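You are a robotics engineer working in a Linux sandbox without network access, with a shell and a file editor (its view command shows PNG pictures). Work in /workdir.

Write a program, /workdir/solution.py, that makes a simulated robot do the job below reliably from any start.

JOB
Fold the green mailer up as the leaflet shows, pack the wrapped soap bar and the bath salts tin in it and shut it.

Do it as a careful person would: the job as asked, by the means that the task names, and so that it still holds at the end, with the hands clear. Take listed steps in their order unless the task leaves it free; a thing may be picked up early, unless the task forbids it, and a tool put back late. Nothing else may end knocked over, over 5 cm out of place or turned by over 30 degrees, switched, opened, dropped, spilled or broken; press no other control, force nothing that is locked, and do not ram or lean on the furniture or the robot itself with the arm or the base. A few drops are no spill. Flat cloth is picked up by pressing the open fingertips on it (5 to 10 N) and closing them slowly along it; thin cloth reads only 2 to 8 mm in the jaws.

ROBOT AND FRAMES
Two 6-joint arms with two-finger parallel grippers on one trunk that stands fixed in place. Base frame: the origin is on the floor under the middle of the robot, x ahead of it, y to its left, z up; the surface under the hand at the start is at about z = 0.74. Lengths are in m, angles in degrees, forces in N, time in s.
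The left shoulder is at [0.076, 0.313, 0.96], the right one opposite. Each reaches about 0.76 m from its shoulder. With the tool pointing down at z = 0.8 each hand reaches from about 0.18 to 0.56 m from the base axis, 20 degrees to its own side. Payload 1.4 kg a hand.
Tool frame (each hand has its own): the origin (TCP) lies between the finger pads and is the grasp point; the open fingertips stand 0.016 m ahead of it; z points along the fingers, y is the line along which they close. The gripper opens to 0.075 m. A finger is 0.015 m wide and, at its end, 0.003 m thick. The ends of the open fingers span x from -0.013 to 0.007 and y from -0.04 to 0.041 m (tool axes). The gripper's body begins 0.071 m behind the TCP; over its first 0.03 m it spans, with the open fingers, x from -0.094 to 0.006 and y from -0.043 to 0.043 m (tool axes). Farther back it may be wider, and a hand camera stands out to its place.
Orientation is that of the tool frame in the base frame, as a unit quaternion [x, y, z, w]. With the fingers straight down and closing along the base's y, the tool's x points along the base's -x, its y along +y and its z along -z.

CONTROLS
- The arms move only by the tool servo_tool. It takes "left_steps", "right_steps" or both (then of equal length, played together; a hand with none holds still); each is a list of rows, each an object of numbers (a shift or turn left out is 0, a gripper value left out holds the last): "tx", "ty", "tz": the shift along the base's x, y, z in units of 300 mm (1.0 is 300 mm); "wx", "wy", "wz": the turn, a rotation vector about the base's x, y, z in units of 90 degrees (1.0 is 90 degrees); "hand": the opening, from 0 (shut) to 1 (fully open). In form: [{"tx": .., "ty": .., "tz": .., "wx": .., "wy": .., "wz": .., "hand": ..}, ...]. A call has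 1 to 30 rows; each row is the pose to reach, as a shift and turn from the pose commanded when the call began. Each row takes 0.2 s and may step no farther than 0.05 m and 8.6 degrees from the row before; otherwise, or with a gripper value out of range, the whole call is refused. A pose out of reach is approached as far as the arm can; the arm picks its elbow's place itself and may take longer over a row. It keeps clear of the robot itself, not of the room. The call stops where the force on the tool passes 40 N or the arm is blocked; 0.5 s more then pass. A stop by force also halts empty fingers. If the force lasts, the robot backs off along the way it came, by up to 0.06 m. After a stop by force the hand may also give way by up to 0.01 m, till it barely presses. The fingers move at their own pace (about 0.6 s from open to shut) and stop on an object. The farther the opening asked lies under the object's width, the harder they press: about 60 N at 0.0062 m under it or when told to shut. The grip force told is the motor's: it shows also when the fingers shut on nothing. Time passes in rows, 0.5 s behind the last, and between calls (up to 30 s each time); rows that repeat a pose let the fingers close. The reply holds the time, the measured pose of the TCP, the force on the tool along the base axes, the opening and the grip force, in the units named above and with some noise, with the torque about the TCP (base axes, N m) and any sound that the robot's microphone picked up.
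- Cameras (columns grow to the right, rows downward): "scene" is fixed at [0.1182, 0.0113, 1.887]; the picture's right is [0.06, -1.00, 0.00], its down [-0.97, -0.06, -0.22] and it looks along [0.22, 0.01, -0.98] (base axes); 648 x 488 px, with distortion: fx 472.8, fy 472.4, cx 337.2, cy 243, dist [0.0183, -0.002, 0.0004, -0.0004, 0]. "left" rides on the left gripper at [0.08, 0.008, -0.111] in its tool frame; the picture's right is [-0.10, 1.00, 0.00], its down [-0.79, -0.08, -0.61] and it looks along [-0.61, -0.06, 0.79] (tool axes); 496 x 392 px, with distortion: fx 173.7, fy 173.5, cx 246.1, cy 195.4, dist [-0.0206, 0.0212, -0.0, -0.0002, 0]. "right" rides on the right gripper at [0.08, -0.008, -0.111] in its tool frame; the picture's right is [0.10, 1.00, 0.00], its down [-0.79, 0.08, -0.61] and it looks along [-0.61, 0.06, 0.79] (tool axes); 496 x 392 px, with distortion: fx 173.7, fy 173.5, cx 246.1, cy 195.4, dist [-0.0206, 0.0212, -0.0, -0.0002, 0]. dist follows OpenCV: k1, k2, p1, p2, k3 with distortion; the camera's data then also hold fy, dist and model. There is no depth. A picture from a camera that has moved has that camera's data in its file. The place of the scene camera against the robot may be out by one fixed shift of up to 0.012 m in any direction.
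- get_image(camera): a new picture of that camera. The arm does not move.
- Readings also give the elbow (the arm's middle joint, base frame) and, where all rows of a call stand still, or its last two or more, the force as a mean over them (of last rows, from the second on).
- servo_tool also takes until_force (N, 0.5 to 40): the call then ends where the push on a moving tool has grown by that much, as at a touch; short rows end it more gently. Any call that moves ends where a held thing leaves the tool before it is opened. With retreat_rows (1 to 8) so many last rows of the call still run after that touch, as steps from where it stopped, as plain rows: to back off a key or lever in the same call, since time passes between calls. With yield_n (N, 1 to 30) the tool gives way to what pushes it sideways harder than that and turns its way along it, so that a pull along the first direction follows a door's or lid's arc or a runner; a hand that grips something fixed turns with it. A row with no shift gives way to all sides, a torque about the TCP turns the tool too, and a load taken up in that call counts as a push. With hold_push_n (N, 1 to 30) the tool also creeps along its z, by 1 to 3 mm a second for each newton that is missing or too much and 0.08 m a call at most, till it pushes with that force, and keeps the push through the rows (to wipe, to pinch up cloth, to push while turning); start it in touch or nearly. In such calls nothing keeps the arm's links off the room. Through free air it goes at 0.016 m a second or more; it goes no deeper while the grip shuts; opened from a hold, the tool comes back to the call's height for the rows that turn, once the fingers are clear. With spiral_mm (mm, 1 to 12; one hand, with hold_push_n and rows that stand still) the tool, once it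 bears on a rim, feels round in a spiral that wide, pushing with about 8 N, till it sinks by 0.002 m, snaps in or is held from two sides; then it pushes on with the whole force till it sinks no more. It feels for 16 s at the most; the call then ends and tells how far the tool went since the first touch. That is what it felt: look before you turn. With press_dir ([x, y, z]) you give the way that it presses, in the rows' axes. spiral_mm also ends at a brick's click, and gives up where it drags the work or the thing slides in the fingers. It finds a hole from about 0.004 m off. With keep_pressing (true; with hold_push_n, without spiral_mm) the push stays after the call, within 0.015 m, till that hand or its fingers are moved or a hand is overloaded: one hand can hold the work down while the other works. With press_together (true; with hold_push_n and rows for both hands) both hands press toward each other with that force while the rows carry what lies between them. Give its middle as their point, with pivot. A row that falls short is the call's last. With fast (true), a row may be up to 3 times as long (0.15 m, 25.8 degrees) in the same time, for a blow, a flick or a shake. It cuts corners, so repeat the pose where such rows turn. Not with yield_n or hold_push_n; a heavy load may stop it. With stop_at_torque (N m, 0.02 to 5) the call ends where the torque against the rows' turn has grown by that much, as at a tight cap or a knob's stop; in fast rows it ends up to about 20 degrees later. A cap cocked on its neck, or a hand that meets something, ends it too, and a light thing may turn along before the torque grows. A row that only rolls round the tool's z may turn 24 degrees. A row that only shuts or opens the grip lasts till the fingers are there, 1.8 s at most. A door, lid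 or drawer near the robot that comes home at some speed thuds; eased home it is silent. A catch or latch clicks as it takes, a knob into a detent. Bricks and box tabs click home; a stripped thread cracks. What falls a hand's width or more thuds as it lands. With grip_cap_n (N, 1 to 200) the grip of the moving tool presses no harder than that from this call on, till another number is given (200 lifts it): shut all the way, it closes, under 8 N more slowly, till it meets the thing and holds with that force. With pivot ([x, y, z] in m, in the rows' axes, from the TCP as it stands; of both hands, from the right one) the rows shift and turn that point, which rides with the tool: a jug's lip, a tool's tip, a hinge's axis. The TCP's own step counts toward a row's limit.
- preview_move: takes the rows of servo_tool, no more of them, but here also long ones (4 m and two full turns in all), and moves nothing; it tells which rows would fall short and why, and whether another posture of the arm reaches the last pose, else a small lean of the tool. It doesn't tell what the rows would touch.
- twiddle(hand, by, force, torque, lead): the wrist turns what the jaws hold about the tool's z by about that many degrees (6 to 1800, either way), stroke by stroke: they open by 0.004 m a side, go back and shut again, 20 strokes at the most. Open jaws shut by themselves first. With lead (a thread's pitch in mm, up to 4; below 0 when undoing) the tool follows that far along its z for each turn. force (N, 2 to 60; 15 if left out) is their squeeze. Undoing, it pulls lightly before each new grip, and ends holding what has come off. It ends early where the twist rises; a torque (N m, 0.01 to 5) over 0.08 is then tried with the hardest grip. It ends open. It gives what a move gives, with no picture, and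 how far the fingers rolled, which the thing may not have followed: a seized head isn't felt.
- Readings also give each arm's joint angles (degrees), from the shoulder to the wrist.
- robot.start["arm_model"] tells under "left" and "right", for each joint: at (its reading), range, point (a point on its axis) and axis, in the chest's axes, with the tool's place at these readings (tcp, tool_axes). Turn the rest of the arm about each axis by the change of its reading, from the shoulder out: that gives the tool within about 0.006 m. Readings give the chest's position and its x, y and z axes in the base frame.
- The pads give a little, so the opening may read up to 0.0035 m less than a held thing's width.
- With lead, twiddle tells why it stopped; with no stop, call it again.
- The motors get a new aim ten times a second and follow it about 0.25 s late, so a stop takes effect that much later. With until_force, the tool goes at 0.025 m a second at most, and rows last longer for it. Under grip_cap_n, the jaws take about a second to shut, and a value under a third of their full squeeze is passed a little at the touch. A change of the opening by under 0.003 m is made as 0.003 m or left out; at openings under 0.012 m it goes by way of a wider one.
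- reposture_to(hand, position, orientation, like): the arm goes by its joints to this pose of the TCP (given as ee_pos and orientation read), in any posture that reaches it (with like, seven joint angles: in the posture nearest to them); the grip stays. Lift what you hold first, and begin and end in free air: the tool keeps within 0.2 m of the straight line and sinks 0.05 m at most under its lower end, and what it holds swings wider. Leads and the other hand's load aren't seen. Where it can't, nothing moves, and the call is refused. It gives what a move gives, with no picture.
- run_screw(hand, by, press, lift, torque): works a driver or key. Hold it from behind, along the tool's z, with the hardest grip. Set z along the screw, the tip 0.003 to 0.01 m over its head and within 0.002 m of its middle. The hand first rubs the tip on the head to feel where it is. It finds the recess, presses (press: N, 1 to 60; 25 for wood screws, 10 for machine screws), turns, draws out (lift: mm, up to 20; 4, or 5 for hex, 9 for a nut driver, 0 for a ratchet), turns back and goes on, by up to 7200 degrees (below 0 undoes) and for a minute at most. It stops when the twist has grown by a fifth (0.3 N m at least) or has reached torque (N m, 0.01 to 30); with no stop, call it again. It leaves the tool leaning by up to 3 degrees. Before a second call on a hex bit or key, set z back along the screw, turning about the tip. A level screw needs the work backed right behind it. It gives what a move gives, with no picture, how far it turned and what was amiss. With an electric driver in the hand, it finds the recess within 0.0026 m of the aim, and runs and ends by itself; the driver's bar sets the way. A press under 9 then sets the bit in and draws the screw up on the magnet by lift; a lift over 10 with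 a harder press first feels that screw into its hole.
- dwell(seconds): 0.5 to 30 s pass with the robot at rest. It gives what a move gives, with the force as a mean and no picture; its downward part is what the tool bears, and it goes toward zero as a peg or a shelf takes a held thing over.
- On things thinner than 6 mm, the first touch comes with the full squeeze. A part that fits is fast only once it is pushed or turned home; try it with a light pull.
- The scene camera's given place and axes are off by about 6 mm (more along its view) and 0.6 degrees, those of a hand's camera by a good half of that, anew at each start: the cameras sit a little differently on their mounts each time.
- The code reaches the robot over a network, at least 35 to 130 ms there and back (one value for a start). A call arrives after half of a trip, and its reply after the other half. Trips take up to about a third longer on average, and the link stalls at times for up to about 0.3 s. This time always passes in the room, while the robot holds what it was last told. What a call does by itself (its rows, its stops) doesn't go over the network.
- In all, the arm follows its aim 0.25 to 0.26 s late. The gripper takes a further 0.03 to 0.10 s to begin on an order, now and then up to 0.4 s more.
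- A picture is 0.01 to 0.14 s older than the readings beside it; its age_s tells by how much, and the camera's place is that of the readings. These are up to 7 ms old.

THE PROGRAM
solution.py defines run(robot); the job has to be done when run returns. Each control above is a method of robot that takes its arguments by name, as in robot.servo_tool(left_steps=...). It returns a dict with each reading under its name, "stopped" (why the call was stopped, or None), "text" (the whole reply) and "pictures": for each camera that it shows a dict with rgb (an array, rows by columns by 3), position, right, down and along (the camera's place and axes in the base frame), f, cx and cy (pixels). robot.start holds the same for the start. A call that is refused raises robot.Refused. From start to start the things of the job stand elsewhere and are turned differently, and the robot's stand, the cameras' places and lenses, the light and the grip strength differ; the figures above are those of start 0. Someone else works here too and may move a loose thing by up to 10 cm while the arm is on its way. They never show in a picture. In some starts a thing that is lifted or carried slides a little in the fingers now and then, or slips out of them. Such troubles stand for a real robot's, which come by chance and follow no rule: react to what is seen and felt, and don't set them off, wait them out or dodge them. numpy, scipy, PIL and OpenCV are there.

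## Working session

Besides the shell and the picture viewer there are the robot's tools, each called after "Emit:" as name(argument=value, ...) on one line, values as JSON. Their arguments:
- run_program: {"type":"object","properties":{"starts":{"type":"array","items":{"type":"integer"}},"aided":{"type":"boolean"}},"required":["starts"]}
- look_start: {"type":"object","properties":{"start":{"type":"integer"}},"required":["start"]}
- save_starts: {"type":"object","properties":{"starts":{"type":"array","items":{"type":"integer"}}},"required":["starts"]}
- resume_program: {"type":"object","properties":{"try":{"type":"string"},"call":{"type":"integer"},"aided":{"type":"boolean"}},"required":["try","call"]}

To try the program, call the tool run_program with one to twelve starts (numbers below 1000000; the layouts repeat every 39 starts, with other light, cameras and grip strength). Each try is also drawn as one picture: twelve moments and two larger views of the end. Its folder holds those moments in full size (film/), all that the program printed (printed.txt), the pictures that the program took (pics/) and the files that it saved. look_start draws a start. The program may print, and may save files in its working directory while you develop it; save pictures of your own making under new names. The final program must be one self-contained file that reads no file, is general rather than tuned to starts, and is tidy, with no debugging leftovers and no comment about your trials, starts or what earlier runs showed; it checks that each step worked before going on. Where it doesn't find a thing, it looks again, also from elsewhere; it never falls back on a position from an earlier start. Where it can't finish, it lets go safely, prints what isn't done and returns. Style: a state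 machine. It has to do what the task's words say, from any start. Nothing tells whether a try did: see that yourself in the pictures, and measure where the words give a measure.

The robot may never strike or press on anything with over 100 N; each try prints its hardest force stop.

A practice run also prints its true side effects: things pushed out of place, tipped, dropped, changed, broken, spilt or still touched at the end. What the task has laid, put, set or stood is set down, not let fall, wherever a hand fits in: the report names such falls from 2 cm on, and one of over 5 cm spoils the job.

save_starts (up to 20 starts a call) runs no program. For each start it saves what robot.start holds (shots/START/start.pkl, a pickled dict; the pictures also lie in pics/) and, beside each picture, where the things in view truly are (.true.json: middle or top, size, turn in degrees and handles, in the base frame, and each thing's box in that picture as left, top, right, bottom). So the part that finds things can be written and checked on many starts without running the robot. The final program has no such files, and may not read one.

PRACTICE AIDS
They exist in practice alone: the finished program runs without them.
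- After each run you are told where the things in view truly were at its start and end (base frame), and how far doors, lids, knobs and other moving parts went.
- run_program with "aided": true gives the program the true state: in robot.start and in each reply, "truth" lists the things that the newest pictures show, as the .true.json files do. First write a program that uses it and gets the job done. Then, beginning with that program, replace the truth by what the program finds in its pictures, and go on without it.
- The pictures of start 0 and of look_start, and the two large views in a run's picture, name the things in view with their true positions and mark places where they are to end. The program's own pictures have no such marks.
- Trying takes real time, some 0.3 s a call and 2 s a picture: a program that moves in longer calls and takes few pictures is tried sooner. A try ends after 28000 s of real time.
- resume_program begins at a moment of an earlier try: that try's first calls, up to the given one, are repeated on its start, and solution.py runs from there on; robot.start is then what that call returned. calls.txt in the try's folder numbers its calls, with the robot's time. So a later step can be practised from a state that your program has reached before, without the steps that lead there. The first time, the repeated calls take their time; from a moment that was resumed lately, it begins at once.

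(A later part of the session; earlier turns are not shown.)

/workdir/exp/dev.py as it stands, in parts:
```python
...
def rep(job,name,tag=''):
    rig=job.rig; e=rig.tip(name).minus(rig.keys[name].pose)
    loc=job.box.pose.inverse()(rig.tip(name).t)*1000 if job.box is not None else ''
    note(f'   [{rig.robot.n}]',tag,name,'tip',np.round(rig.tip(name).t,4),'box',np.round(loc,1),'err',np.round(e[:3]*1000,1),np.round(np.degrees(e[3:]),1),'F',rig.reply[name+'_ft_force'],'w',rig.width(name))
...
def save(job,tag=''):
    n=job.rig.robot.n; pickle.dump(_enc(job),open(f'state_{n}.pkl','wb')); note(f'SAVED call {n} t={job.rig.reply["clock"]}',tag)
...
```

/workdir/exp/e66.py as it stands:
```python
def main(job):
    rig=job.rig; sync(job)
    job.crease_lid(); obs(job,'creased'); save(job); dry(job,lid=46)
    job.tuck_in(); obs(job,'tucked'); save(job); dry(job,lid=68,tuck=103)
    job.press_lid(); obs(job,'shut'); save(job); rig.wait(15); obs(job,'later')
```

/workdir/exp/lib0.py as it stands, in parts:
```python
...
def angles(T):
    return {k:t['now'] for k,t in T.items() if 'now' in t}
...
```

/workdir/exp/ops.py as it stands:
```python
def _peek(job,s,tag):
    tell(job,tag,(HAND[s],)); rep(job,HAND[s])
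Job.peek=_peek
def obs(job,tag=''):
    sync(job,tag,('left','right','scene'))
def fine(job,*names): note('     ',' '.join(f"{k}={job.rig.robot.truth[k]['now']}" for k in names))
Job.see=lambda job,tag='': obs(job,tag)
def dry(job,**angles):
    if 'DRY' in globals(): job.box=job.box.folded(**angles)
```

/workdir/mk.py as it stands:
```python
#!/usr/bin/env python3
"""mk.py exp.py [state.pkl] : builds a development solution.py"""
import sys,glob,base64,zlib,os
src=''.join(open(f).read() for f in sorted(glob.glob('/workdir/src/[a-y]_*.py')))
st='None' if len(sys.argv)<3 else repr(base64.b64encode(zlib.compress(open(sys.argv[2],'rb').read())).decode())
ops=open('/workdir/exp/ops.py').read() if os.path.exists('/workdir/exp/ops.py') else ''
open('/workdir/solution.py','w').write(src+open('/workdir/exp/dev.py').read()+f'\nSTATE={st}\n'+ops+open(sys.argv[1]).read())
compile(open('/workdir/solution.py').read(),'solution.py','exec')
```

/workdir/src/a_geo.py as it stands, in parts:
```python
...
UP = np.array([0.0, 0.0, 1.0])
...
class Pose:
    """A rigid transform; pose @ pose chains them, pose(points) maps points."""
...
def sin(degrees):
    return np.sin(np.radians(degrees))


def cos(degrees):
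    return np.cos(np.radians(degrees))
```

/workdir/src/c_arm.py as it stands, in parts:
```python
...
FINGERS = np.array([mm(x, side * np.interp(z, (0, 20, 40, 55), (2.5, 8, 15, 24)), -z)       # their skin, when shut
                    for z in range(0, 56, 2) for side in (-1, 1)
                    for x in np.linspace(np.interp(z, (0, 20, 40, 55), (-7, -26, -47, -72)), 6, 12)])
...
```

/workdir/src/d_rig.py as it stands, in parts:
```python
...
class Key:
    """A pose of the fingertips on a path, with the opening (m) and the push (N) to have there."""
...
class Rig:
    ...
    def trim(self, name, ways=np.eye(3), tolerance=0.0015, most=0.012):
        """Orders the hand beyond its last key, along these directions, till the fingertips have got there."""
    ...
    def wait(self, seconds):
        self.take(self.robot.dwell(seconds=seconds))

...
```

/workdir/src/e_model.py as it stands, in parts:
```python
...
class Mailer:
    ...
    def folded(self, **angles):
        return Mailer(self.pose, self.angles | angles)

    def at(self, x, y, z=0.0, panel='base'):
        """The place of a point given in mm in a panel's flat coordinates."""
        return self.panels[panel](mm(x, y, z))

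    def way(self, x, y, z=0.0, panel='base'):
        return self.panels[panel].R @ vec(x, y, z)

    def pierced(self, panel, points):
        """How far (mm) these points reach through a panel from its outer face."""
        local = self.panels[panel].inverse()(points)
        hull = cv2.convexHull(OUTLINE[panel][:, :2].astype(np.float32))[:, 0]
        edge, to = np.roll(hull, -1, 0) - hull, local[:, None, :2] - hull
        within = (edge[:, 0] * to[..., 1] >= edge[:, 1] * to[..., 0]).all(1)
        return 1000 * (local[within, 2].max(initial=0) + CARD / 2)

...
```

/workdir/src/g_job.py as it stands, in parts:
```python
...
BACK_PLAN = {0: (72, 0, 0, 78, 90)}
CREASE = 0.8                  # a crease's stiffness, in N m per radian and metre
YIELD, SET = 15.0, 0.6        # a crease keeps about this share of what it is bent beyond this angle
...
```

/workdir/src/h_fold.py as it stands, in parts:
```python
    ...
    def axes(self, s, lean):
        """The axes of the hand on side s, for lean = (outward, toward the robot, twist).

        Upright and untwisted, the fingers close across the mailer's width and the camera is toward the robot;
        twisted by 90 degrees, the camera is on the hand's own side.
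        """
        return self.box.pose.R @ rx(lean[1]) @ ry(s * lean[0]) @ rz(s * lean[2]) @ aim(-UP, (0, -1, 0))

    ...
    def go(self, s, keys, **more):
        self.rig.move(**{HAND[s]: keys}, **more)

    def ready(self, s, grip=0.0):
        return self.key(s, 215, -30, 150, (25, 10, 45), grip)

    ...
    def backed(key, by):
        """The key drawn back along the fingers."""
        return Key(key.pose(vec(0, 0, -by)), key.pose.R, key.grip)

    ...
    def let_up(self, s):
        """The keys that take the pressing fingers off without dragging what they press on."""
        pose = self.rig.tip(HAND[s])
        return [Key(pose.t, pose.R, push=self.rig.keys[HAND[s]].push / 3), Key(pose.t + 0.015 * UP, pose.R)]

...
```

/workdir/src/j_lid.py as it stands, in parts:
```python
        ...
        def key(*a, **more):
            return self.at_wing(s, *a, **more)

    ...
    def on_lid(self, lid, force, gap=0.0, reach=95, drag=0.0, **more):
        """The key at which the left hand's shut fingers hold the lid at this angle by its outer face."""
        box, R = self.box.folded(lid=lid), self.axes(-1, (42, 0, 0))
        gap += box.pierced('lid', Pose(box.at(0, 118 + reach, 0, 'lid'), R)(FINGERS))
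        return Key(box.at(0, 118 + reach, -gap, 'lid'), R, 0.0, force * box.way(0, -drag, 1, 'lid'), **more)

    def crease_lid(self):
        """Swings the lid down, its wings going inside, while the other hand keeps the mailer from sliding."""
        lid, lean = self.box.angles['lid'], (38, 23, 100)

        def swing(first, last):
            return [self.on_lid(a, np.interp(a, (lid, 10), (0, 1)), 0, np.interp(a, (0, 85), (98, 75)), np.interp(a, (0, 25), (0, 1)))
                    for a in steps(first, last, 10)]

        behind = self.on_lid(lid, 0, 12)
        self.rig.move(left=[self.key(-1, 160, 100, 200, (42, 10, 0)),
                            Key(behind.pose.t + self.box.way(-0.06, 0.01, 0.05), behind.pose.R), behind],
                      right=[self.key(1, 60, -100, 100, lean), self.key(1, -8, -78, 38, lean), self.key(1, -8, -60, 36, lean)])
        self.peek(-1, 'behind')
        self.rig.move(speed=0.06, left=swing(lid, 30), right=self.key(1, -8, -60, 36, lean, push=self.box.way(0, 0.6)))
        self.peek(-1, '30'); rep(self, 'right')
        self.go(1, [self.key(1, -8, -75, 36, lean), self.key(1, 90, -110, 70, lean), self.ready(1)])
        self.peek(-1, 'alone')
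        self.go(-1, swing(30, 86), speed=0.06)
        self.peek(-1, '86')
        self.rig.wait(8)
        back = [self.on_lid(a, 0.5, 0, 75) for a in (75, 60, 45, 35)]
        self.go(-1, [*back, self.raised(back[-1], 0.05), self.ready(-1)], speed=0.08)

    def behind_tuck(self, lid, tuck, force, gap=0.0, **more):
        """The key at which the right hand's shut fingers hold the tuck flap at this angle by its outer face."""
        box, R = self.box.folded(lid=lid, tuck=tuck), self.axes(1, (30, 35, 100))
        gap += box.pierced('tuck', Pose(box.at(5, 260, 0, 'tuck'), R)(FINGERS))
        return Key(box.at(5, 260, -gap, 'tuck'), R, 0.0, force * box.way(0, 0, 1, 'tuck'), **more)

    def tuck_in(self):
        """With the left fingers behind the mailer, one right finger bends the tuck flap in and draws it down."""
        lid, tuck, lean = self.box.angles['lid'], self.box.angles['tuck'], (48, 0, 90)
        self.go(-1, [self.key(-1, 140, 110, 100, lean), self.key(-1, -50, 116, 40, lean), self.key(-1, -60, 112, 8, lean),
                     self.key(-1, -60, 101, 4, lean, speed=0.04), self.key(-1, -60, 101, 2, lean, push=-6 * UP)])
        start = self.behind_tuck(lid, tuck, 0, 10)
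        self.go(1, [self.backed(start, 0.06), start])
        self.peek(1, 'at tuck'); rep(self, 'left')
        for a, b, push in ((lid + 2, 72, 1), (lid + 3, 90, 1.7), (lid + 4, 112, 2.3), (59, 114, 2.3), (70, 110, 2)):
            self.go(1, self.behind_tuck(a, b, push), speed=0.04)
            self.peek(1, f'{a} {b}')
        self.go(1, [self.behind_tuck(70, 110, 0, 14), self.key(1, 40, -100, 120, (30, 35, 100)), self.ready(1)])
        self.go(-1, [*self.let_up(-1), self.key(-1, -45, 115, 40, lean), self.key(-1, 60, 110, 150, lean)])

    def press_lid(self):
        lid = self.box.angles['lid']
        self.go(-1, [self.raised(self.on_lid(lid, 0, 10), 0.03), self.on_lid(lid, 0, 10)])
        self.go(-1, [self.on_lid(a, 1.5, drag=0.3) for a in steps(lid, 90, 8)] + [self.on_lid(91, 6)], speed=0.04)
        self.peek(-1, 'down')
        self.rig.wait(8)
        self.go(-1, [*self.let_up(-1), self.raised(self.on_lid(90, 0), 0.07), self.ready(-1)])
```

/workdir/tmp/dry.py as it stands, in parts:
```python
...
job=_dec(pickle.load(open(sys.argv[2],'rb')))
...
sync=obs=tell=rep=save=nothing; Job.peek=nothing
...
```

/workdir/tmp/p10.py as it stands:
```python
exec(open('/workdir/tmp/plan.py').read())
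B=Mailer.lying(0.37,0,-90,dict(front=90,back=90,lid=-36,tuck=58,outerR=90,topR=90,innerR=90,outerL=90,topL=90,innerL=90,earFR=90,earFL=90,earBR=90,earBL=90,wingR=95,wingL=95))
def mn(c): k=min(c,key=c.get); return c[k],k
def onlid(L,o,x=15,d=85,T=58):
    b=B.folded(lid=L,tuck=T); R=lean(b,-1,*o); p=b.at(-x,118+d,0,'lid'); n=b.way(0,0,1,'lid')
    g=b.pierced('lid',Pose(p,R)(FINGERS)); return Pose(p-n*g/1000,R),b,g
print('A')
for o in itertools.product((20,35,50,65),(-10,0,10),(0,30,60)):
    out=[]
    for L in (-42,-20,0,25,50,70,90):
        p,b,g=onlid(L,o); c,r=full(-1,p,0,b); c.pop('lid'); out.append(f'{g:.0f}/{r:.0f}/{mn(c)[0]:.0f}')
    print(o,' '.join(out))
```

```bash
cd /workdir && cat exp/e14.py; cat tmp/p12.py; ls runs | tail -30; ls runs/083_start8 runs/083_start8/* | head -60; ./lg 220 'front|back|outer.|top.|inner.|ear..'
```

```text
def main(job):
    rig=job.rig; sgn=1
    for force,speed,out,w,rot in ((8,0.06,0,0,0),(8,0.015,0,0,0),(8,0.15,0,0,0),(16,0.06,0,0,0),(3,0.06,0,0,0),(8,0.06,0,0.05,0),(8,0.06,20,0,0),(8,0.06,-10,0,0),(8,0.06,0,0,1),(8,0.06,0,0,1)):
        sync(job); b=job.box; d0=vec(sgn*0.05,0,0); sgn=-sgn
        P={}
        for s,name in HAND.items():
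            d=d0*(s if rot else 1)
            R=hand_axes(s*45,out); p=b.at(s*180,0,1); fr=0.5*force*unit(d)
            P[name]=[[Key(p+0.02*UP,R,w),Key(p,R,speed=0.06),Key(p,R,push=-force*UP)]]+[[Key(p+d*k/2,R,push=fr-force*UP,speed=speed)] for k in (1,2)]+[[Key(p+d,R,push=-force*UP),Key(p+d,R),Key(p+d+0.02*UP,R)]]
        note('force',force,'speed',speed,'out',out,'w',w,'rot',rot)
        for i in range(4):
            rig.move(**{n:p[i] for n,p in P.items()})
            if i==3: break
            rig.look('scene'); T=rig.robot.truth
            note('   ',(rig.tip('left').t*1000).round(1),(rig.tip('right').t*1000).round(1),T['innerL']['centre'][0],T['innerR']['centre'][0],T['green mailer']['centre'],T['green mailer']['yaw'],rig.reply['left_ft_force'],rig.reply['right_ft_force'])
    note(rig.robot.servo_tool(left_steps=[dict(tx=-0.1*k) for k in range(1,9)])['text'])
exec(open('/workdir/tmp/p10.py').read().split("print('A')")[0])
for o in ((30,35,100),(30,28,100),(40,25,100),(40,20,105),(45,28,105)):
  for p in ((40,-100,80),(5,-72,15),(5,-62,2),(15,-105,50),(15,-85,50),(15,-95,110)):
    r,q=room('right',Pose(B.at(*p),lean(B,1,*o))); print(o,p,round(r),np.round(q))
054_start8
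055_start8
056_start8
057_start8
058_start8
059_start8
060_start8
061_start8
062_start8
063_start8
064_start8
065_start8
066_start8
067_start8
068_start8
069_start8
070_start8
071_start8
072_start8
073_start8
074_start8
075_start8
076_start8
077_start8
078_start8
079_start8
080_start8
081_start8
082_start8
083_start8
runs/083_start8/calls.txt
runs/083_start8/film.png
runs/083_start8/log.txt
runs/083_start8/printed.txt
runs/083_start8/solution.py
runs/083_start8/state_388.pkl
runs/083_start8/state_406.pkl
runs/083_start8/state_414.pkl
runs/083_start8/state_418.pkl
runs/083_start8/view_0375_scene.pkl
runs/083_start8/view_0377_left.pkl
runs/083_start8/view_0379_left.pkl
runs/083_start8/view_0381_left.pkl
runs/083_start8/view_0383_left.pkl
runs/083_start8/view_0386_left.pkl
runs/083_start8/view_0387_right.pkl
runs/083_start8/view_0388_scene.pkl
runs/083_start8/view_0391_right.pkl
runs/083_start8/view_0393_right.pkl
runs/083_start8/view_0395_right.pkl
runs/083_start8/view_0397_right.pkl
runs/083_start8/view_0399_right.pkl
runs/083_start8/view_0401_right.pkl
runs/083_start8/view_0404_left.pkl
runs/083_start8/view_0405_right.pkl
runs/083_start8/view_0406_scene.pkl
runs/083_start8/view_0409_left.pkl
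runs/083_start8/view_0412_left.pkl
runs/083_start8/view_0413_right.pkl
runs/083_start8/view_0414_scene.pkl
runs/083_start8/view_0416_left.pkl
runs/083_start8/view_0417_right.pkl
runs/083_start8/view_0418_scene.pkl

runs/083_start8:
calls.txt
film
film.png
log.txt
pics
printed.txt
solution.py
state_388.pkl
state_406.pkl
state_414.pkl
state_418.pkl
view_0375_scene.pkl
view_0377_left.pkl
view_0379_left.pkl
view_0381_left.pkl
view_0383_left.pkl
view_0386_left.pkl
view_0387_right.pkl
view_0388_scene.pkl
view_0391_right.pkl
view_0393_right.pkl
view_0395_right.pkl
view_0397_right.pkl
view_0399_right.pkl
view_0401_right.pkl
== /workdir/runs/083_start8
[375]  M [0.368, 0.012, 0.741] yaw -88.0 tilt 0 lid=-39 tuck=54 wingR=95 wingL=95
[377] behind M [0.37, 0.012, 0.741] yaw -88.0 tilt 0 lid=-39 tuck=54 wingR=95 wingL=95
   [377]  left tip [0.5027 0.0064 0.8518] box [  0.9 138.3 110.8] err [-3.1 -1.  -4. ] [-0.3  0.5 -0.2] F [-1.1, 0.7, 1.5] w 0.0
[379] 30 M [0.37, 0.012, 0.741] yaw -88.0 tilt 0 lid=31 tuck=54 wingR=95 wingL=95
   [379]  left tip [0.3809 0.0078 0.8777] box [ -2.9  16.6 136.7] err [-0.9  2.9 -6.7] [0.7 0.6 0.2] F [5.4, -1.2, 1.1] w 0.0
   [379]  right tip [0.3029 0.0119 0.7765] box [ -8.5 -61.3  35.5] err [-1.3  0.5 -0.5] [-0.1  0.   0.2] F [-1.1, 0.5, -2.1] w 0.0
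[381] alone M [0.37, 0.012, 0.741] yaw -88.0 tilt 0 lid=31 tuck=54 wingR=95 wingL=95
   [381]  left tip [0.3812 0.0077 0.8777] box [ -2.8  16.9 136.7] err [-0.6  2.7 -6.7] [0.7 0.5 0.1] F [5.9, -0.3, -0.8] w 0.0
[383] 86 M [0.37, 0.012, 0.741] yaw -88.0 tilt 0 lid=84 tuck=54 wingR=95 wingL=95
   [383]  left tip [0.3491 0.0051 0.811 ] box [ -0.8 -15.3  70. ] err [ 3.2  0.8 -0.5] [ 0.2 -0.4  0.3] F [0.5, 1.8, 3.1] w 0.0
[388] creased M [0.37, 0.012, 0.741] yaw -88.0 tilt 0 lid=54 tuck=54 wingR=95 wingL=95
SAVED call 388 t=601.0 
[391] at tuck M [0.37, 0.012, 0.741] yaw -88.0 tilt 0 lid=54 tuck=54 wingR=95 wingL=95
   [391]  right tip [ 0.2944 -0.0022  0.8663] box [  5.8 -72.1 125.3] err [-1.9 -0.9 -2.5] [-0.1 -0.   0.2] F [-1.5, -2.5, 0.6] w 0.0
   [391]  left tip [ 0.4691 -0.052   0.7418] box [ 58.  101.9   0.8] err [ 0.8  2.  -1.2] [0.  0.2 0.3] F [0.0, 1.8, 9.8] w 0.0
[393] 55.6 72 M [0.373, 0.011, 0.741] yaw -87.0 tilt 0 lid=60 tuck=66 wingR=95 wingL=95
   [393]  right tip [ 0.2992 -0.0031  0.8432] box [  6.8 -67.4 102.2] err [-2.5 -1.8 -2.4] [-0.9  0.4 -0. ] F [-0.8, 0.3, 3.4] w 0.0
[395] 56.6 90 M [0.382, 0.013, 0.741] yaw -84.0 tilt 0 lid=64 tuck=71 wingR=95 wingL=95
   [395]  right tip [ 0.3082 -0.0047  0.8343] box [  8.5 -58.3  93.3] err [ 1.1 -3.5 -1.8] [-0.6 -0.1 -0.5] F [-1.6, 0.8, 3.3] w 0.0
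[397] 57.6 112 M [0.382, 0.013, 0.741] yaw -84.0 tilt 0 lid=66 tuck=92 wingR=95 wingL=95
   [397]  right tip [ 0.3188 -0.0027  0.8295] box [  6.6 -47.7  88.5] err [ 1.7 -1.6  1.4] [ 0.  -0.7 -0.4] F [-4.1, -3.3, 2.9] w 0.0
[399] 59 114 M [0.382, 0.013, 0.741] yaw -84.0 tilt 0 lid=69 tuck=93 wingR=95 wingL=95
   [399]  right tip [ 0.3203 -0.003   0.8267] box [  7.  -46.2  85.7] err [ 2.7 -2.   1.4] [-0.2 -0.5 -0.5] F [-3.5, -3.6, 3.7] w 0.0
[401] 70 110 M [0.382, 0.013, 0.741] yaw -84.0 tilt 0 lid=70 tuck=96 wingR=95 wingL=95
   [401]  right tip [ 0.3154 -0.0017  0.8066] box [  5.6 -51.1  65.6] err [ 2.4 -0.5  1.2] [ 0.1 -0.  -0.3] F [-0.5, -0.1, 4.2] w 0.0
[406] tucked M [0.38, 0.013, 0.741] yaw -83.0 tilt 0 lid=54 tuck=62 wingR=95 wingL=95
SAVED call 406 t=622.6 
[409] down M [0.38, 0.012, 0.741] yaw -83.0 tilt 0 lid=88 tuck=48 wingR=95 wingL=95
   [409]  left tip [0.3376 0.0043 0.8051] box [ -3.  -38.8  64.1] err [0.9 3.1 2.4] [ 0.6 -0.1  0.5] F [0.0, 4.1, 12.5] w 0.0
[414] shut M [0.38, 0.012, 0.741] yaw -83.0 tilt 0 lid=56 tuck=49 wingR=95 wingL=95
SAVED call 414 t=641.9 
[418] later M [0.38, 0.012, 0.741] yaw -83.0 tilt 0 lid=56 tuck=49 wingR=95 wingL=95
SAVED call 418 t=657.7 end
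```

```bash
cd /workdir && python3 - <<'E'
import re
p='src/j_lid.py'; s=open(p).read()
s=s.replace("""        self.go(-1, swing(30, 86), speed=0.06)
        self.peek(-1, '86')
        self.rig.wait(8)
        back = [self.on_lid(a, 0.5, 0, 75) for a in (75, 60, 45, 35)]""","""        self.go(-1, swing(30, 78), speed=0.06)
        self.peek(-1, '78')
        self.rig.wait(3)
        back = [self.on_lid(a, 0.5, 0, 75) for a in (65, 50, 35, 25)]""")
a=s.index("    def behind_tuck"); b=s.index("    def press_lid")
s=s[:a]+'''    def behind_tuck(self, lid, tuck, force, gap=0.0, **more):
        """The key at which the right hand's shut fingers hold the tuck flap at this angle by its outer face."""
        box, R = self.box.folded(lid=lid, tuck=tuck), self.axes(1, (30, 35, 100))
        gap += box.pierced('tuck', Pose(box.at(5, 262, 0, 'tuck'), R)(FINGERS))
        return Key(box.at(5, 262, -gap, 'tuck'), R, 0.0, force * box.way(0, 0, 1, 'tuck'), **more)

    def tuck_in(self):
        """With the left hand behind the mailer, one right finger bends the tuck flap in and draws it down."""
        lid, tuck, lean = self.box.angles['lid'], self.box.angles['tuck'], (48, 0, 90)
        self.go(-1, [self.key(-1, 140, 110, 100, lean), self.key(-1, -50, 116, 40, lean), self.key(-1, -60, 112, 8, lean),
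                     self.key(-1, -60, 90, 4, lean, speed=0.04), self.key(-1, -60, 90, 2, lean, push=-6 * UP)])
        start = self.behind_tuck(lid, tuck, 0, 10)
        self.go(1, [self.backed(start, 0.06), start])
        self.peek(1, 'at tuck'); rep(self, 'left')
        for a, b, push in ((lid, tuck + 15, 1), (lid, 90, 1.9), (46, 118, 2.8), (58, 120, 2.8), (69, 112, 2.2)):
            self.go(1, self.behind_tuck(a, b, push), speed=0.04)
            self.peek(1, f'{a} {b}')
            if b == 118:
                self.rig.trim('right')
                self.peek(1, 'trimmed')
        self.go(1, [self.behind_tuck(69, 104, 0, 14), self.key(1, 40, -100, 120, (30, 35, 100)), self.ready(1)])
        self.go(-1, [*self.let_up(-1), self.key(-1, -45, 115, 40, lean), self.key(-1, 60, 110, 150, lean)])

'''+s[b:]
open(p,'w').write(s)
E
python3 tmp/dry.py exp/e66.py runs/082_start8/state_374.pkl && ./mk.py exp/e66.py runs/082_start8/state_374.pkl
```

```text
crease_lid:1011 l rows 17 room 21@13  
crease_lid:1011 r rows 17 room 9@13  front1@16
crease_lid:1015 l rows 16 room 38@0  tuck-1@14 lid-1@2 wingL5@15
crease_lid:1015 r rows 16 room 26@0  front1@0
crease_lid:1017 r rows 15 room 10@4  
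crease_lid:1019 l rows 11 room 50@0  wingL-1@9 tuck-1@0
crease_lid:1023 l rows 26 room 42@19  wingL-1@1 tuck-1@6
tuck_in:1034 l rows 20 room 38@6  lid-1@19 back-0@19
tuck_in:1037 r rows 13 room 36@10  
tuck_in:1040 r rows 3 room 36@2  tuck6@2
tuck_in:1040 r rows 2 room 35@1  tuck-1@1
tuck_in:1040 r rows 3 room 35@0  tuck-1@2
tuck_in:1040 r rows 3 room 32@2  tuck-1@0
tuck_in:1040 r rows 3 room 20@2  tuck-1@0
tuck_in:1045 r rows 15 room 16@0  tuck0@0
tuck_in:1046 l rows 10 room 42@9  lid-1@1 back-1@0
press_lid:1050 l rows 16 room 43@0  
press_lid:1051 l rows 9 room 48@8  tuck-1@8 lid-1@6 wingL0@8
press_lid:1054 l rows 12 room 43@11  tuck-1@0 lid-1@0 wingL1@0
time 52
```

Emit:
resume_program(try="082_start8", call=374, aided=true)

```text
start 8: the program ran to its end; ended at 657 s after 47 calls; force stops 0; side effects: none; picture: runs/084_start8/film.png
truly, at the start (base frame, m): green mailer middle [0.437, -0.01, 0.741], turned -93.0 degrees; wrapped soap bar middle [0.572, 0.149, 0.749], turned -123.0 degrees; green mailer inside top [0.441, -0.011, 0.742], turned -93.0 degrees; bath salts tin middle [0.582, -0.338, 0.749], turned 94.0 degrees; green mailer left inner wall middle [0.447, 0.178, 0.741], turned to 0.0 degrees (shut 90.0, open 0.0); green mailer left wall top middle [0.445, 0.145, 0.741], turned to 0.0 degrees (shut 90.0, open 0.0); green mailer right inner wall middle [0.428, -0.198, 0.741], turned to 0.0 degrees (shut 90.0, open 0.0); green mailer left front ear middle [0.358, 0.107, 0.741], turned to -0.0 degrees (shut 90.0, open 0.0); green mailer left outer wall middle [0.443, 0.111, 0.741], turned to -0.0 degrees (shut 90.0, open 0.0); green mailer right wall top middle [0.43, -0.165, 0.741], turned to 0.0 degrees (shut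 90.0, open 0.0)
truly, at the end (base frame, m): green mailer middle [0.364, 0.01, 0.741], turned -87.0 degrees; wrapped soap bar middle [0.367, 0.034, 0.751], turned -178.0 degrees; bath salts tin middle [0.367, -0.036, 0.751], turned 175.0 degrees; green mailer right lid wing middle [0.363, -0.071, 0.814], turned to 94.8 degrees (shut 90.0, open 0.0); green mailer right wall top middle [0.368, -0.079, 0.803], turned to 88.0 degrees (shut 90.0, open 0.0); green mailer left lid wing middle [0.355, 0.09, 0.814], turned to 95.1 degrees (shut 90.0, open 0.0); green mailer left wall top middle [0.36, 0.098, 0.803], turned to 88.8 degrees (shut 90.0, open 0.0); green mailer right outer wall middle [0.368, -0.081, 0.772], turned to 89.6 degrees (shut 90.0, open 0.0); green mailer left outer wall middle [0.36, 0.101, 0.772], turned to 89.6 degrees (shut 90.0, open 0.0); green mailer right inner wall middle [0.368, -0.076, 0.773], turned to 91.4 degrees (shut 90.0, open 0.0); green mailer left inner wall middle [0.36, 0.095, 0.773], turned to 90.5 degrees (shut 90.0, open 0.0); green mailer tuck flap middle [0.301, 0.007, 0.852], turned to 54.0 degrees (shut 90.0, open 0.0); green mailer lid middle [0.373, 0.01, 0.833], turned to 55.9 degrees (shut 90.0, open 0.0); green mailer front wall middle [0.309, 0.007, 0.772], turned to 91.0 degrees (shut 90.0, open 0.0)
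truly, parts that move: green mailer left inner wall turns from 90 (shut) to 0 (open) degrees: 0 at the start, 0 to 90.5 on the way, 90.5 at the end; green mailer left wall top turns from 90 (shut) to 0 (open) degrees: 0 at the start, 0 to 88.9 on the way, 88.8 at the end; green mailer right inner wall turns from 90 (shut) to 0 (open) degrees: 0 at the start, 0 to 91.4 on the way, 91.4 at the end; green mailer left front ear turns from 90 (shut) to 0 (open) degrees: -0 at the start, -0 to 89.5 on the way, 89.5 at the end; green mailer left outer wall turns from 90 (shut) to 0 (open) degrees: -0 at the start, -0 to 89.6 on the way, 89.6 at the end; green mailer right wall top turns from 90 (shut) to 0 (open) degrees: 0 at the start, 0 to 88 on the way, 88 at the end; green mailer right lid wing turns from 90 (shut) to 0 (open) degrees: 94.9 at the start, 94.8 to 94.9 on the way, 94.8 at the end; green mailer left lid wing turns from 90 (shut) to 0 (open) degrees: 95.3 at the start, 95.1 to 95.3 on the way, 95.1 at the end
```

```bash
cd /workdir && ./lg 220 'front|back|outer.|top.|inner.|ear..'; ./last 4 0.8 '*' 16
```

```text
== /workdir/runs/084_start8
[375]  M [0.368, 0.012, 0.741] yaw -88.0 tilt 0 lid=-39 tuck=54 wingR=95 wingL=95
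[377] behind M [0.369, 0.012, 0.741] yaw -88.0 tilt 0 lid=-39 tuck=54 wingR=95 wingL=95
   [377]  left tip [0.5025 0.0061 0.8504] box [  1.2 138.1 109.4] err [-3.4 -1.3 -5.3] [-0.3  0.8 -0.7] F [0.6, 0.3, 1.4] w 0.0
[379] 30 M [0.371, 0.012, 0.741] yaw -88.0 tilt 0 lid=31 tuck=54 wingR=95 wingL=95
   [379]  left tip [0.3814 0.0077 0.8784] box [ -2.7  17.1 137.4] err [-0.4  2.7 -6. ] [ 0.7  0.4 -0. ] F [6.0, -1.3, 1.3] w 0.0
   [379]  right tip [0.3036 0.0106 0.7758] box [ -7.1 -60.7  34.8] err [-0.7 -0.9 -1.2] [-0.2 -0.1 -0.1] F [-1.2, 0.3, -2.4] w 0.0
[381] alone M [0.371, 0.012, 0.741] yaw -88.0 tilt 0 lid=31 tuck=54 wingR=95 wingL=95
   [381]  left tip [0.3817 0.0074 0.8783] box [ -2.4  17.4 137.3] err [-0.1  2.4 -6.1] [0.7 0.3 0. ] F [6.5, -0.6, -0.7] w 0.0
[383] 78 M [0.371, 0.012, 0.741] yaw -88.0 tilt 0 lid=76 tuck=54 wingR=95 wingL=95
   [383]  left tip [0.3499 0.0055 0.8229] box [ -1.1 -14.5  81.9] err [ 3.8  1.2 -0.1] [ 0.2 -0.7  0.5] F [1.1, 2.0, 3.3] w 0.0
[388] creased M [0.371, 0.012, 0.741] yaw -88.0 tilt 0 lid=46 tuck=54 wingR=95 wingL=95
SAVED call 388 t=596.1 
[391] at tuck M [0.371, 0.012, 0.741] yaw -88.0 tilt 0 lid=46 tuck=54 wingR=95 wingL=95
   [391]  right tip [ 0.3039 -0.0015  0.8819] box [  5.2 -63.6 140.9] err [-1.9 -0.2 -3.5] [-0.4  0.2  0.2] F [-1.5, -2.2, 0.1] w 0.0
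   [391]  left tip [ 0.4616 -0.0517  0.7419] box [57.6 93.4  0.9] err [ 3.4  2.5 -1.1] [ 0.  -0.3  0.5] F [2.8, 1.1, 10.1] w 0.0
[393] 45.5 69.5 M [0.371, 0.012, 0.741] yaw -88.0 tilt 0 lid=49 tuck=69 wingR=95 wingL=95
   [393]  right tip [ 0.306  -0.0014  0.8637] box [  5.1 -61.4 122.7] err [-3.5 -0.1 -2.8] [-0.3  0.6  0.3] F [-1.1, 0.3, 3.6] w 0.0
[395] 45.5 90 M [0.373, 0.012, 0.741] yaw -87.0 tilt 0 lid=51 tuck=88 wingR=95 wingL=95
   [395]  right tip [ 0.3133 -0.0021  0.8532] box [  5.9 -54.2 112.2] err [-2.3 -0.9 -2.5] [-0.4  0.3 -0.2] F [-2.2, 1.2, 3.5] w 0.0
[397] 46 118 M [0.373, 0.012, 0.741] yaw -87.0 tilt 0 lid=39 tuck=119 wingR=95 wingL=95
   [397]  right tip [ 0.3312 -0.0016  0.8477] box [  5.6 -36.3 106.7] err [ 3.3 -0.6  2.7] [-0.  -1.1 -0.5] F [-3.5, -1.9, 2.0] w 0.0
[400] trimmed M [0.373, 0.012, 0.741] yaw -87.0 tilt 0 lid=38 tuck=118 wingR=95 wingL=95
   [400]  right tip [ 0.328  -0.0016  0.8439] box [  5.6 -39.5 102.9] err [ 4.6 -3.   0.7] [-0.  -0.6 -0.7] F [-3.1, -4.6, 1.2] w 0.0
[402] 58 120 M [0.373, 0.012, 0.741] yaw -87.0 tilt 0 lid=36 tuck=112 wingR=95 wingL=95
   [402]  right tip [0.3293 0.0003 0.8307] box [  3.8 -38.2  89.7] err [6.9 1.3 6.3] [ 0.9 -1.4 -0.7] F [-1.8, 0.0, 2.7] w 0.0
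[404] 69 112 M [0.373, 0.012, 0.741] yaw -87.0 tilt 0 lid=36 tuck=94 wingR=95 wingL=95
   [404]  right tip [ 0.325  -0.0011  0.8123] box [  5.1 -42.5  71.3] err [9.8 0.  7.1] [ 0.8 -1.7 -1.4] F [0.4, -1.1, 2.5] w 0.0
[409] tucked M [0.364, 0.011, 0.741] yaw -87.0 tilt 0 lid=37 tuck=68 wingR=95 wingL=95
SAVED call 409 t=620.7 
[412] down M [0.364, 0.01, 0.741] yaw -87.0 tilt 0 lid=88 tuck=51 wingR=95 wingL=95
   [412]  left tip [0.3217 0.0064 0.8054] box [ -4.  -38.6  64.4] err [1.  4.  2.3] [0.6 0.2 0.5] F [-0.5, 4.0, 12.0] w 0.0
[417] shut M [0.364, 0.01, 0.741] yaw -87.0 tilt 0 lid=56 tuck=54 wingR=95 wingL=95
SAVED call 417 t=641.0 
[421] later M [0.364, 0.01, 0.741] yaw -87.0 tilt 0 lid=56 tuck=54 wingR=95 wingL=95
SAVED call 421 t=656.7 end
```

View /workdir/tmp/m.png

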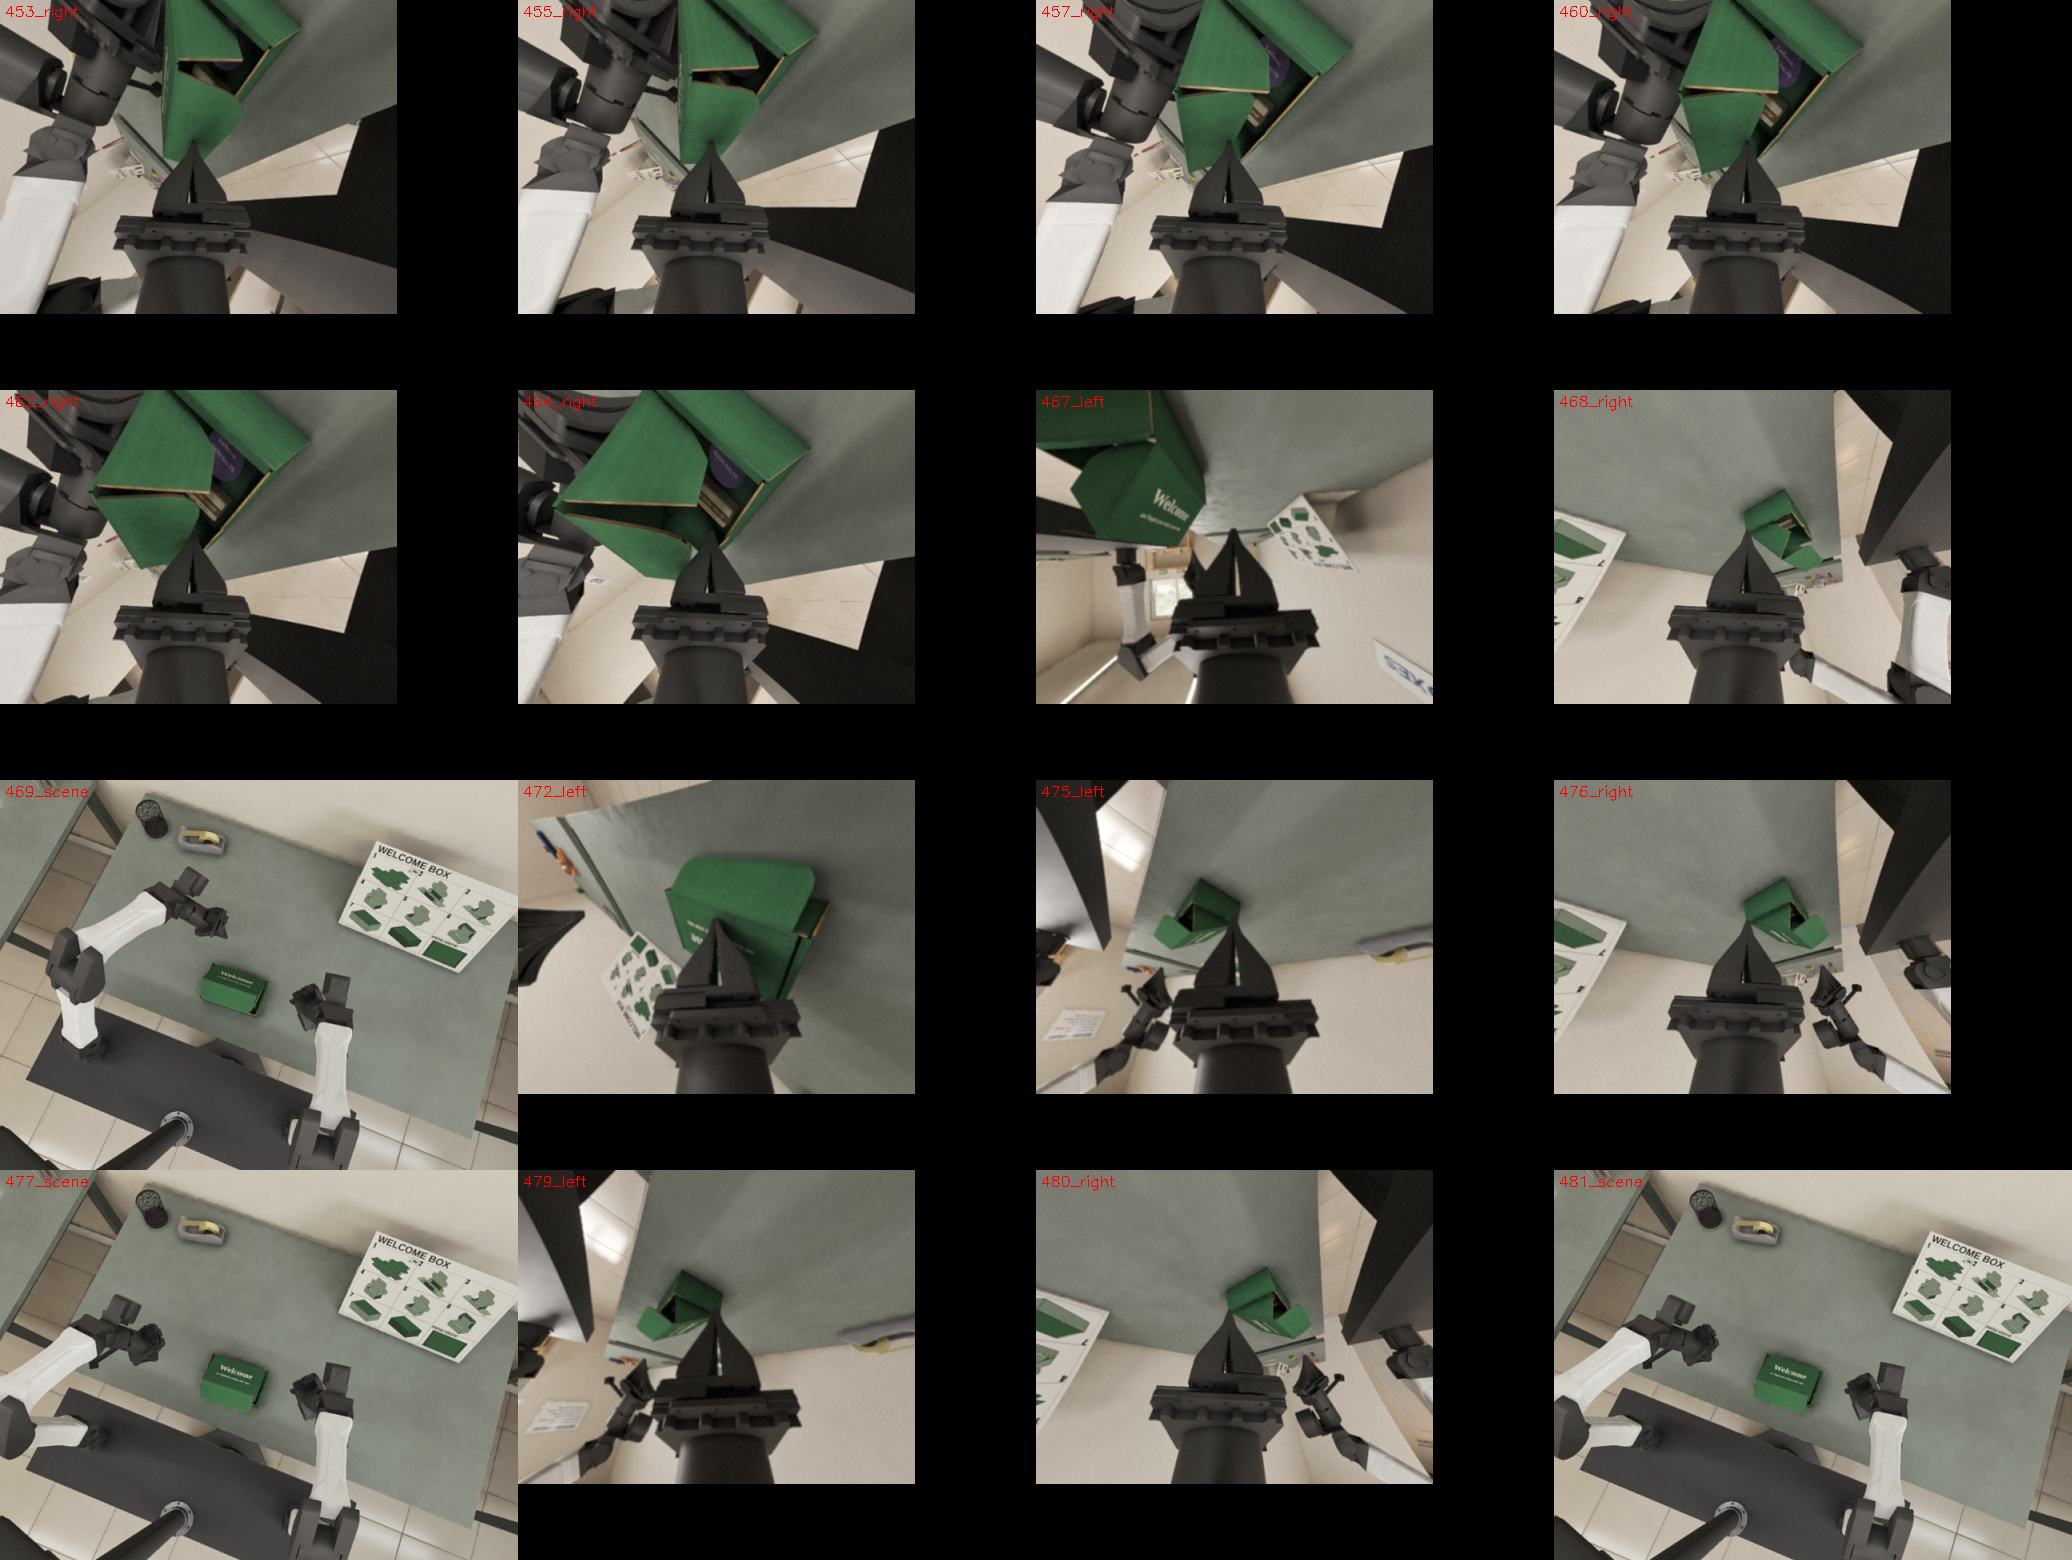

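```bash
cd /workdir && python3 - <<'E'
p='src/j_lid.py'; s=open(p).read()
a=s.index("    def behind_tuck")
s=s[:a]+'''    def astride(self, lid, tuck, force, gap=0.0, **more):
        """The key at which the right hand has one fingertip on the tuck flap and the other on or over the lid."""
        box, opening = self.box.folded(lid=lid, tuck=tuck), 0.046
        across = box.way(0, cos(ASTRIDE[1]), sin(ASTRIDE[1]))
        reach = ((opening - 0.003) * -across @ box.way(0, 0, 1, 'lid')) / sin(tuck)
        tip = box.at(0, 227.3 + (38 if tuck < 95 else min(42, 1000 * reach)), -1 - gap, 'tuck')
        return Key(tip + across * opening / 2, self.axes(1, ASTRIDE), opening, force * box.way(0, 0, 1, 'tuck'), **more)

    def over_lid(self, lid, force, gap=0.0, **more):
        """The key at which the rear finger of the open right hand holds the lid down."""
        box, opening = self.box.folded(lid=lid), 0.072
        across = box.way(0, cos(ASTRIDE[1]), sin(ASTRIDE[1]))
        return Key(box.at(0, 186, -2 - gap, 'lid') - across * opening / 2, self.axes(1, ASTRIDE), opening,
                   force * box.way(0, 0, 1, 'lid'), **more)

    def tuck_in(self):
        """With the left hand behind the mailer, the right one bends the tuck flap in and takes the lid down."""
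        lid, tuck, lean = self.box.angles['lid'], self.box.angles['tuck'], (48, 0, 90)
        self.go(-1, [self.key(-1, 140, 110, 100, lean), self.key(-1, -50, 116, 40, lean), self.key(-1, -60, 112, 8, lean),
                     self.key(-1, -60, 90, 4, lean, speed=0.04), self.key(-1, -60, 90, 2, lean, push=-6 * UP)])
        start = self.astride(lid, tuck, 0, 12)
        self.go(1, [self.backed(start, 0.06), start])
        self.peek(1, 'at tuck'); rep(self, 'left')
        for a, b, push in ((lid, tuck + 15, 0.8), (lid, 90, 1.6), (48, 116, 2.3), (56, 117, 2.3), (64, 113, 2.1)):
            self.go(1, self.astride(a, b, push), speed=0.04)
            self.peek(1, f'{a} {b}')
        for a, push in ((67, 0.8), (78, 1.5), (90, 3), (91, 7)):
            self.go(1, self.over_lid(a, push, wait=2 * (a == 67)), speed=0.04)
            self.peek(1, f'{a}')
        self.rig.wait(8)
        self.go(1, [*self.let_up(1), self.over_lid(90, 0, 70), self.ready(1)])
        self.go(-1, [*self.let_up(-1), self.key(-1, -45, 115, 40, lean), self.key(-1, 60, 110, 150, lean), self.ready(-1)])
'''
open(p,'w').write(s)
p='src/g_job.py'; s=open(p).read()
s=s.replace("CREASE = 0.8 ","ASTRIDE = (15, 22, 90)\nCREASE = 0.8 ")
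open(p,'w').write(s)
E
cat > exp/e67.py <<'E'
def main(job):
    rig=job.rig; sync(job)
    job.tuck_in(); obs(job,'tucked'); save(job); rig.wait(30); obs(job,'later'); fine(job,'lid','tuck'); rig.wait(30); obs(job,'later'); fine(job,'lid','tuck')
E
python3 tmp/dry.py exp/e67.py runs/084_start8/state_388.pkl && ./mk.py exp/e67.py runs/084_start8/state_388.pkl
```

```text
tuck_in:1044 l rows 20 room 38@6  lid-1@18 back-1@18
tuck_in:1047 r rows 10 room 47@7 arm 16@8 !!! 
tuck_in:1050 r rows 3 room 59@0 arm 18@2 !!! 
tuck_in:1050 r rows 2 room 64@0 arm 15@1 !!! tuck-1@1
tuck_in:1050 r rows 3 room 65@1 arm 9@2 !!! tuck-1@1 lid8@2
tuck_in:1050 r rows 2 room 63@1 arm 9@0 !!! tuck-1@0 lid-1@1
tuck_in:1050 r rows 2 room 62@1 arm 11@0 !!! tuck-1@1 lid-1@0
tuck_in:1053 r rows 5 room 59@2 arm 19@0 !!! lid-1@0 tuck-1@2
tuck_in:1053 r rows 2 room 57@1 arm 30@0 lid-1@1 tuck-1@0
tuck_in:1053 r rows 2 room 52@1 arm 37@0 tuck-1@1 lid-1@0
tuck_in:1053 r rows 1 room 52@0 arm 42@0 tuck-1@0 lid-1@0
tuck_in:1056 r rows 12 room 45@11 arm 31@2 lid-1@0 tuck-1@0
tuck_in:1057 l rows 17 room 42@9  lid-1@0 back-1@0
      lid=45.5 tuck=54.5
      lid=45.5 tuck=54.5
time 27
```

```bash
cd /workdir && for l in "25, 22, 90" "35, 22, 90" "42, 22, 90" "35, 26, 90"; do sed -i "s/^ASTRIDE = .*/ASTRIDE = ($l)/" src/g_job.py; echo $l; python3 tmp/dry.py exp/e67.py runs/084_start8/state_388.pkl | grep ' r rows' | awk '{printf "%s %s | ", $6, $8} END {print ""}'; done
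```

```text
25, 22, 90
48@0 36@9 | 55@2 37@0 | 55@1 33@1 | 55@0 19@2 | 54@1 16@1 | 52@1 18@0 | 49@2 19@0 | 47@1 45@0 | 46@1 49@0 | 46@0 56@0 | 45@11 39@2 | 
35, 22, 90
48@5 49@9 | 47@2 49@2 | 46@1 40@1 | 47@0 25@2 | 45@1 26@0 | 44@1 30@0 | 40@2 29@0 | 39@1 47@0 | 38@1 49@0 | 38@0 55@0 | 38@0 47@2 | 
42, 22, 90
42@7  | 41@2 56@2 | 41@0 48@1 | 41@0 35@2 | 40@1 35@1 | 39@1 35@0 | 35@2 32@0 | 34@1 44@0 | 33@1 47@0 | 33@0 52@0 | 33@0 48@0 | 
35, 26, 90
45@7 55@10 | 43@2 55@0 | 43@1 47@1 | 43@0 32@2 | 42@1 34@0 | 41@1 36@0 | 38@2 35@0 | 36@1 49@1 | 35@1 49@0 | 35@0 55@0 | 35@0 49@0 | 
```

```bash
cd /workdir && ./mk.py exp/e67.py runs/084_start8/state_388.pkl
```

```text
(no output)
```

Emit:
resume_program(try="084_start8", call=388, aided=true)

```text
start 8: the program ran to its end; ended at 695 s after 36 calls; force stops 0; side effects: none; picture: runs/085_start8/film.png
truly, at the start (base frame, m): green mailer middle [0.437, -0.01, 0.741], turned -93.0 degrees; wrapped soap bar middle [0.572, 0.149, 0.749], turned -123.0 degrees; green mailer inside top [0.441, -0.011, 0.742], turned -93.0 degrees; bath salts tin middle [0.582, -0.338, 0.749], turned 94.0 degrees; green mailer left inner wall middle [0.447, 0.178, 0.741], turned to 0.0 degrees (shut 90.0, open 0.0); green mailer left wall top middle [0.445, 0.145, 0.741], turned to 0.0 degrees (shut 90.0, open 0.0); green mailer right inner wall middle [0.428, -0.198, 0.741], turned to 0.0 degrees (shut 90.0, open 0.0); green mailer left front ear middle [0.358, 0.107, 0.741], turned to -0.0 degrees (shut 90.0, open 0.0); green mailer left outer wall middle [0.443, 0.111, 0.741], turned to -0.0 degrees (shut 90.0, open 0.0); green mailer right wall top middle [0.43, -0.165, 0.741], turned to 0.0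 degrees (shut 90.0, open 0.0)
truly, at the end (base frame, m): green mailer middle [0.371, 0.013, 0.741], turned -87.0 degrees; green mailer left wall top middle [0.366, 0.102, 0.803], turned to 88.8 degrees (shut 90.0, open 0.0); green mailer right wall top middle [0.375, -0.076, 0.803], turned to 88.0 degrees (shut 90.0, open 0.0); green mailer left outer wall middle [0.366, 0.104, 0.772], turned to 89.6 degrees (shut 90.0, open 0.0); green mailer right outer wall middle [0.376, -0.078, 0.772], turned to 89.6 degrees (shut 90.0, open 0.0); green mailer left inner wall middle [0.367, 0.099, 0.773], turned to 90.5 degrees (shut 90.0, open 0.0); green mailer right inner wall middle [0.375, -0.073, 0.773], turned to 91.4 degrees (shut 90.0, open 0.0); green mailer lid middle [0.371, 0.013, 0.801], turned to 91.5 degrees (shut 90.0, open 0.0); green mailer front wall middle [0.315, 0.01, 0.772], turned to 89.4 degrees (shut 90.0, open 0.0)
truly, parts that move: green mailer left inner wall turns from 90 (shut) to 0 (open) degrees: 0 at the start, 0 to 90.5 on the way, 90.5 at the end; green mailer left wall top turns from 90 (shut) to 0 (open) degrees: 0 at the start, 0 to 88.9 on the way, 88.8 at the end; green mailer right inner wall turns from 90 (shut) to 0 (open) degrees: 0 at the start, 0 to 91.4 on the way, 91.4 at the end; green mailer left front ear turns from 90 (shut) to 0 (open) degrees: -0 at the start, -0 to 89.5 on the way, 89.5 at the end; green mailer left outer wall turns from 90 (shut) to 0 (open) degrees: -0 at the start, -0 to 89.6 on the way, 89.6 at the end; green mailer right wall top turns from 90 (shut) to 0 (open) degrees: 0 at the start, 0 to 88 on the way, 88 at the end; green mailer right lid wing turns from 90 (shut) to 0 (open) degrees: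 94.9 at the start, 94.8 to 94.9 on the way, 94.8 at the end; green mailer left lid wing turns from 90 (shut) to 0 (open) degrees: 95.3 at the start, 95.1 to 95.3 on the way, 95.1 at the end
```

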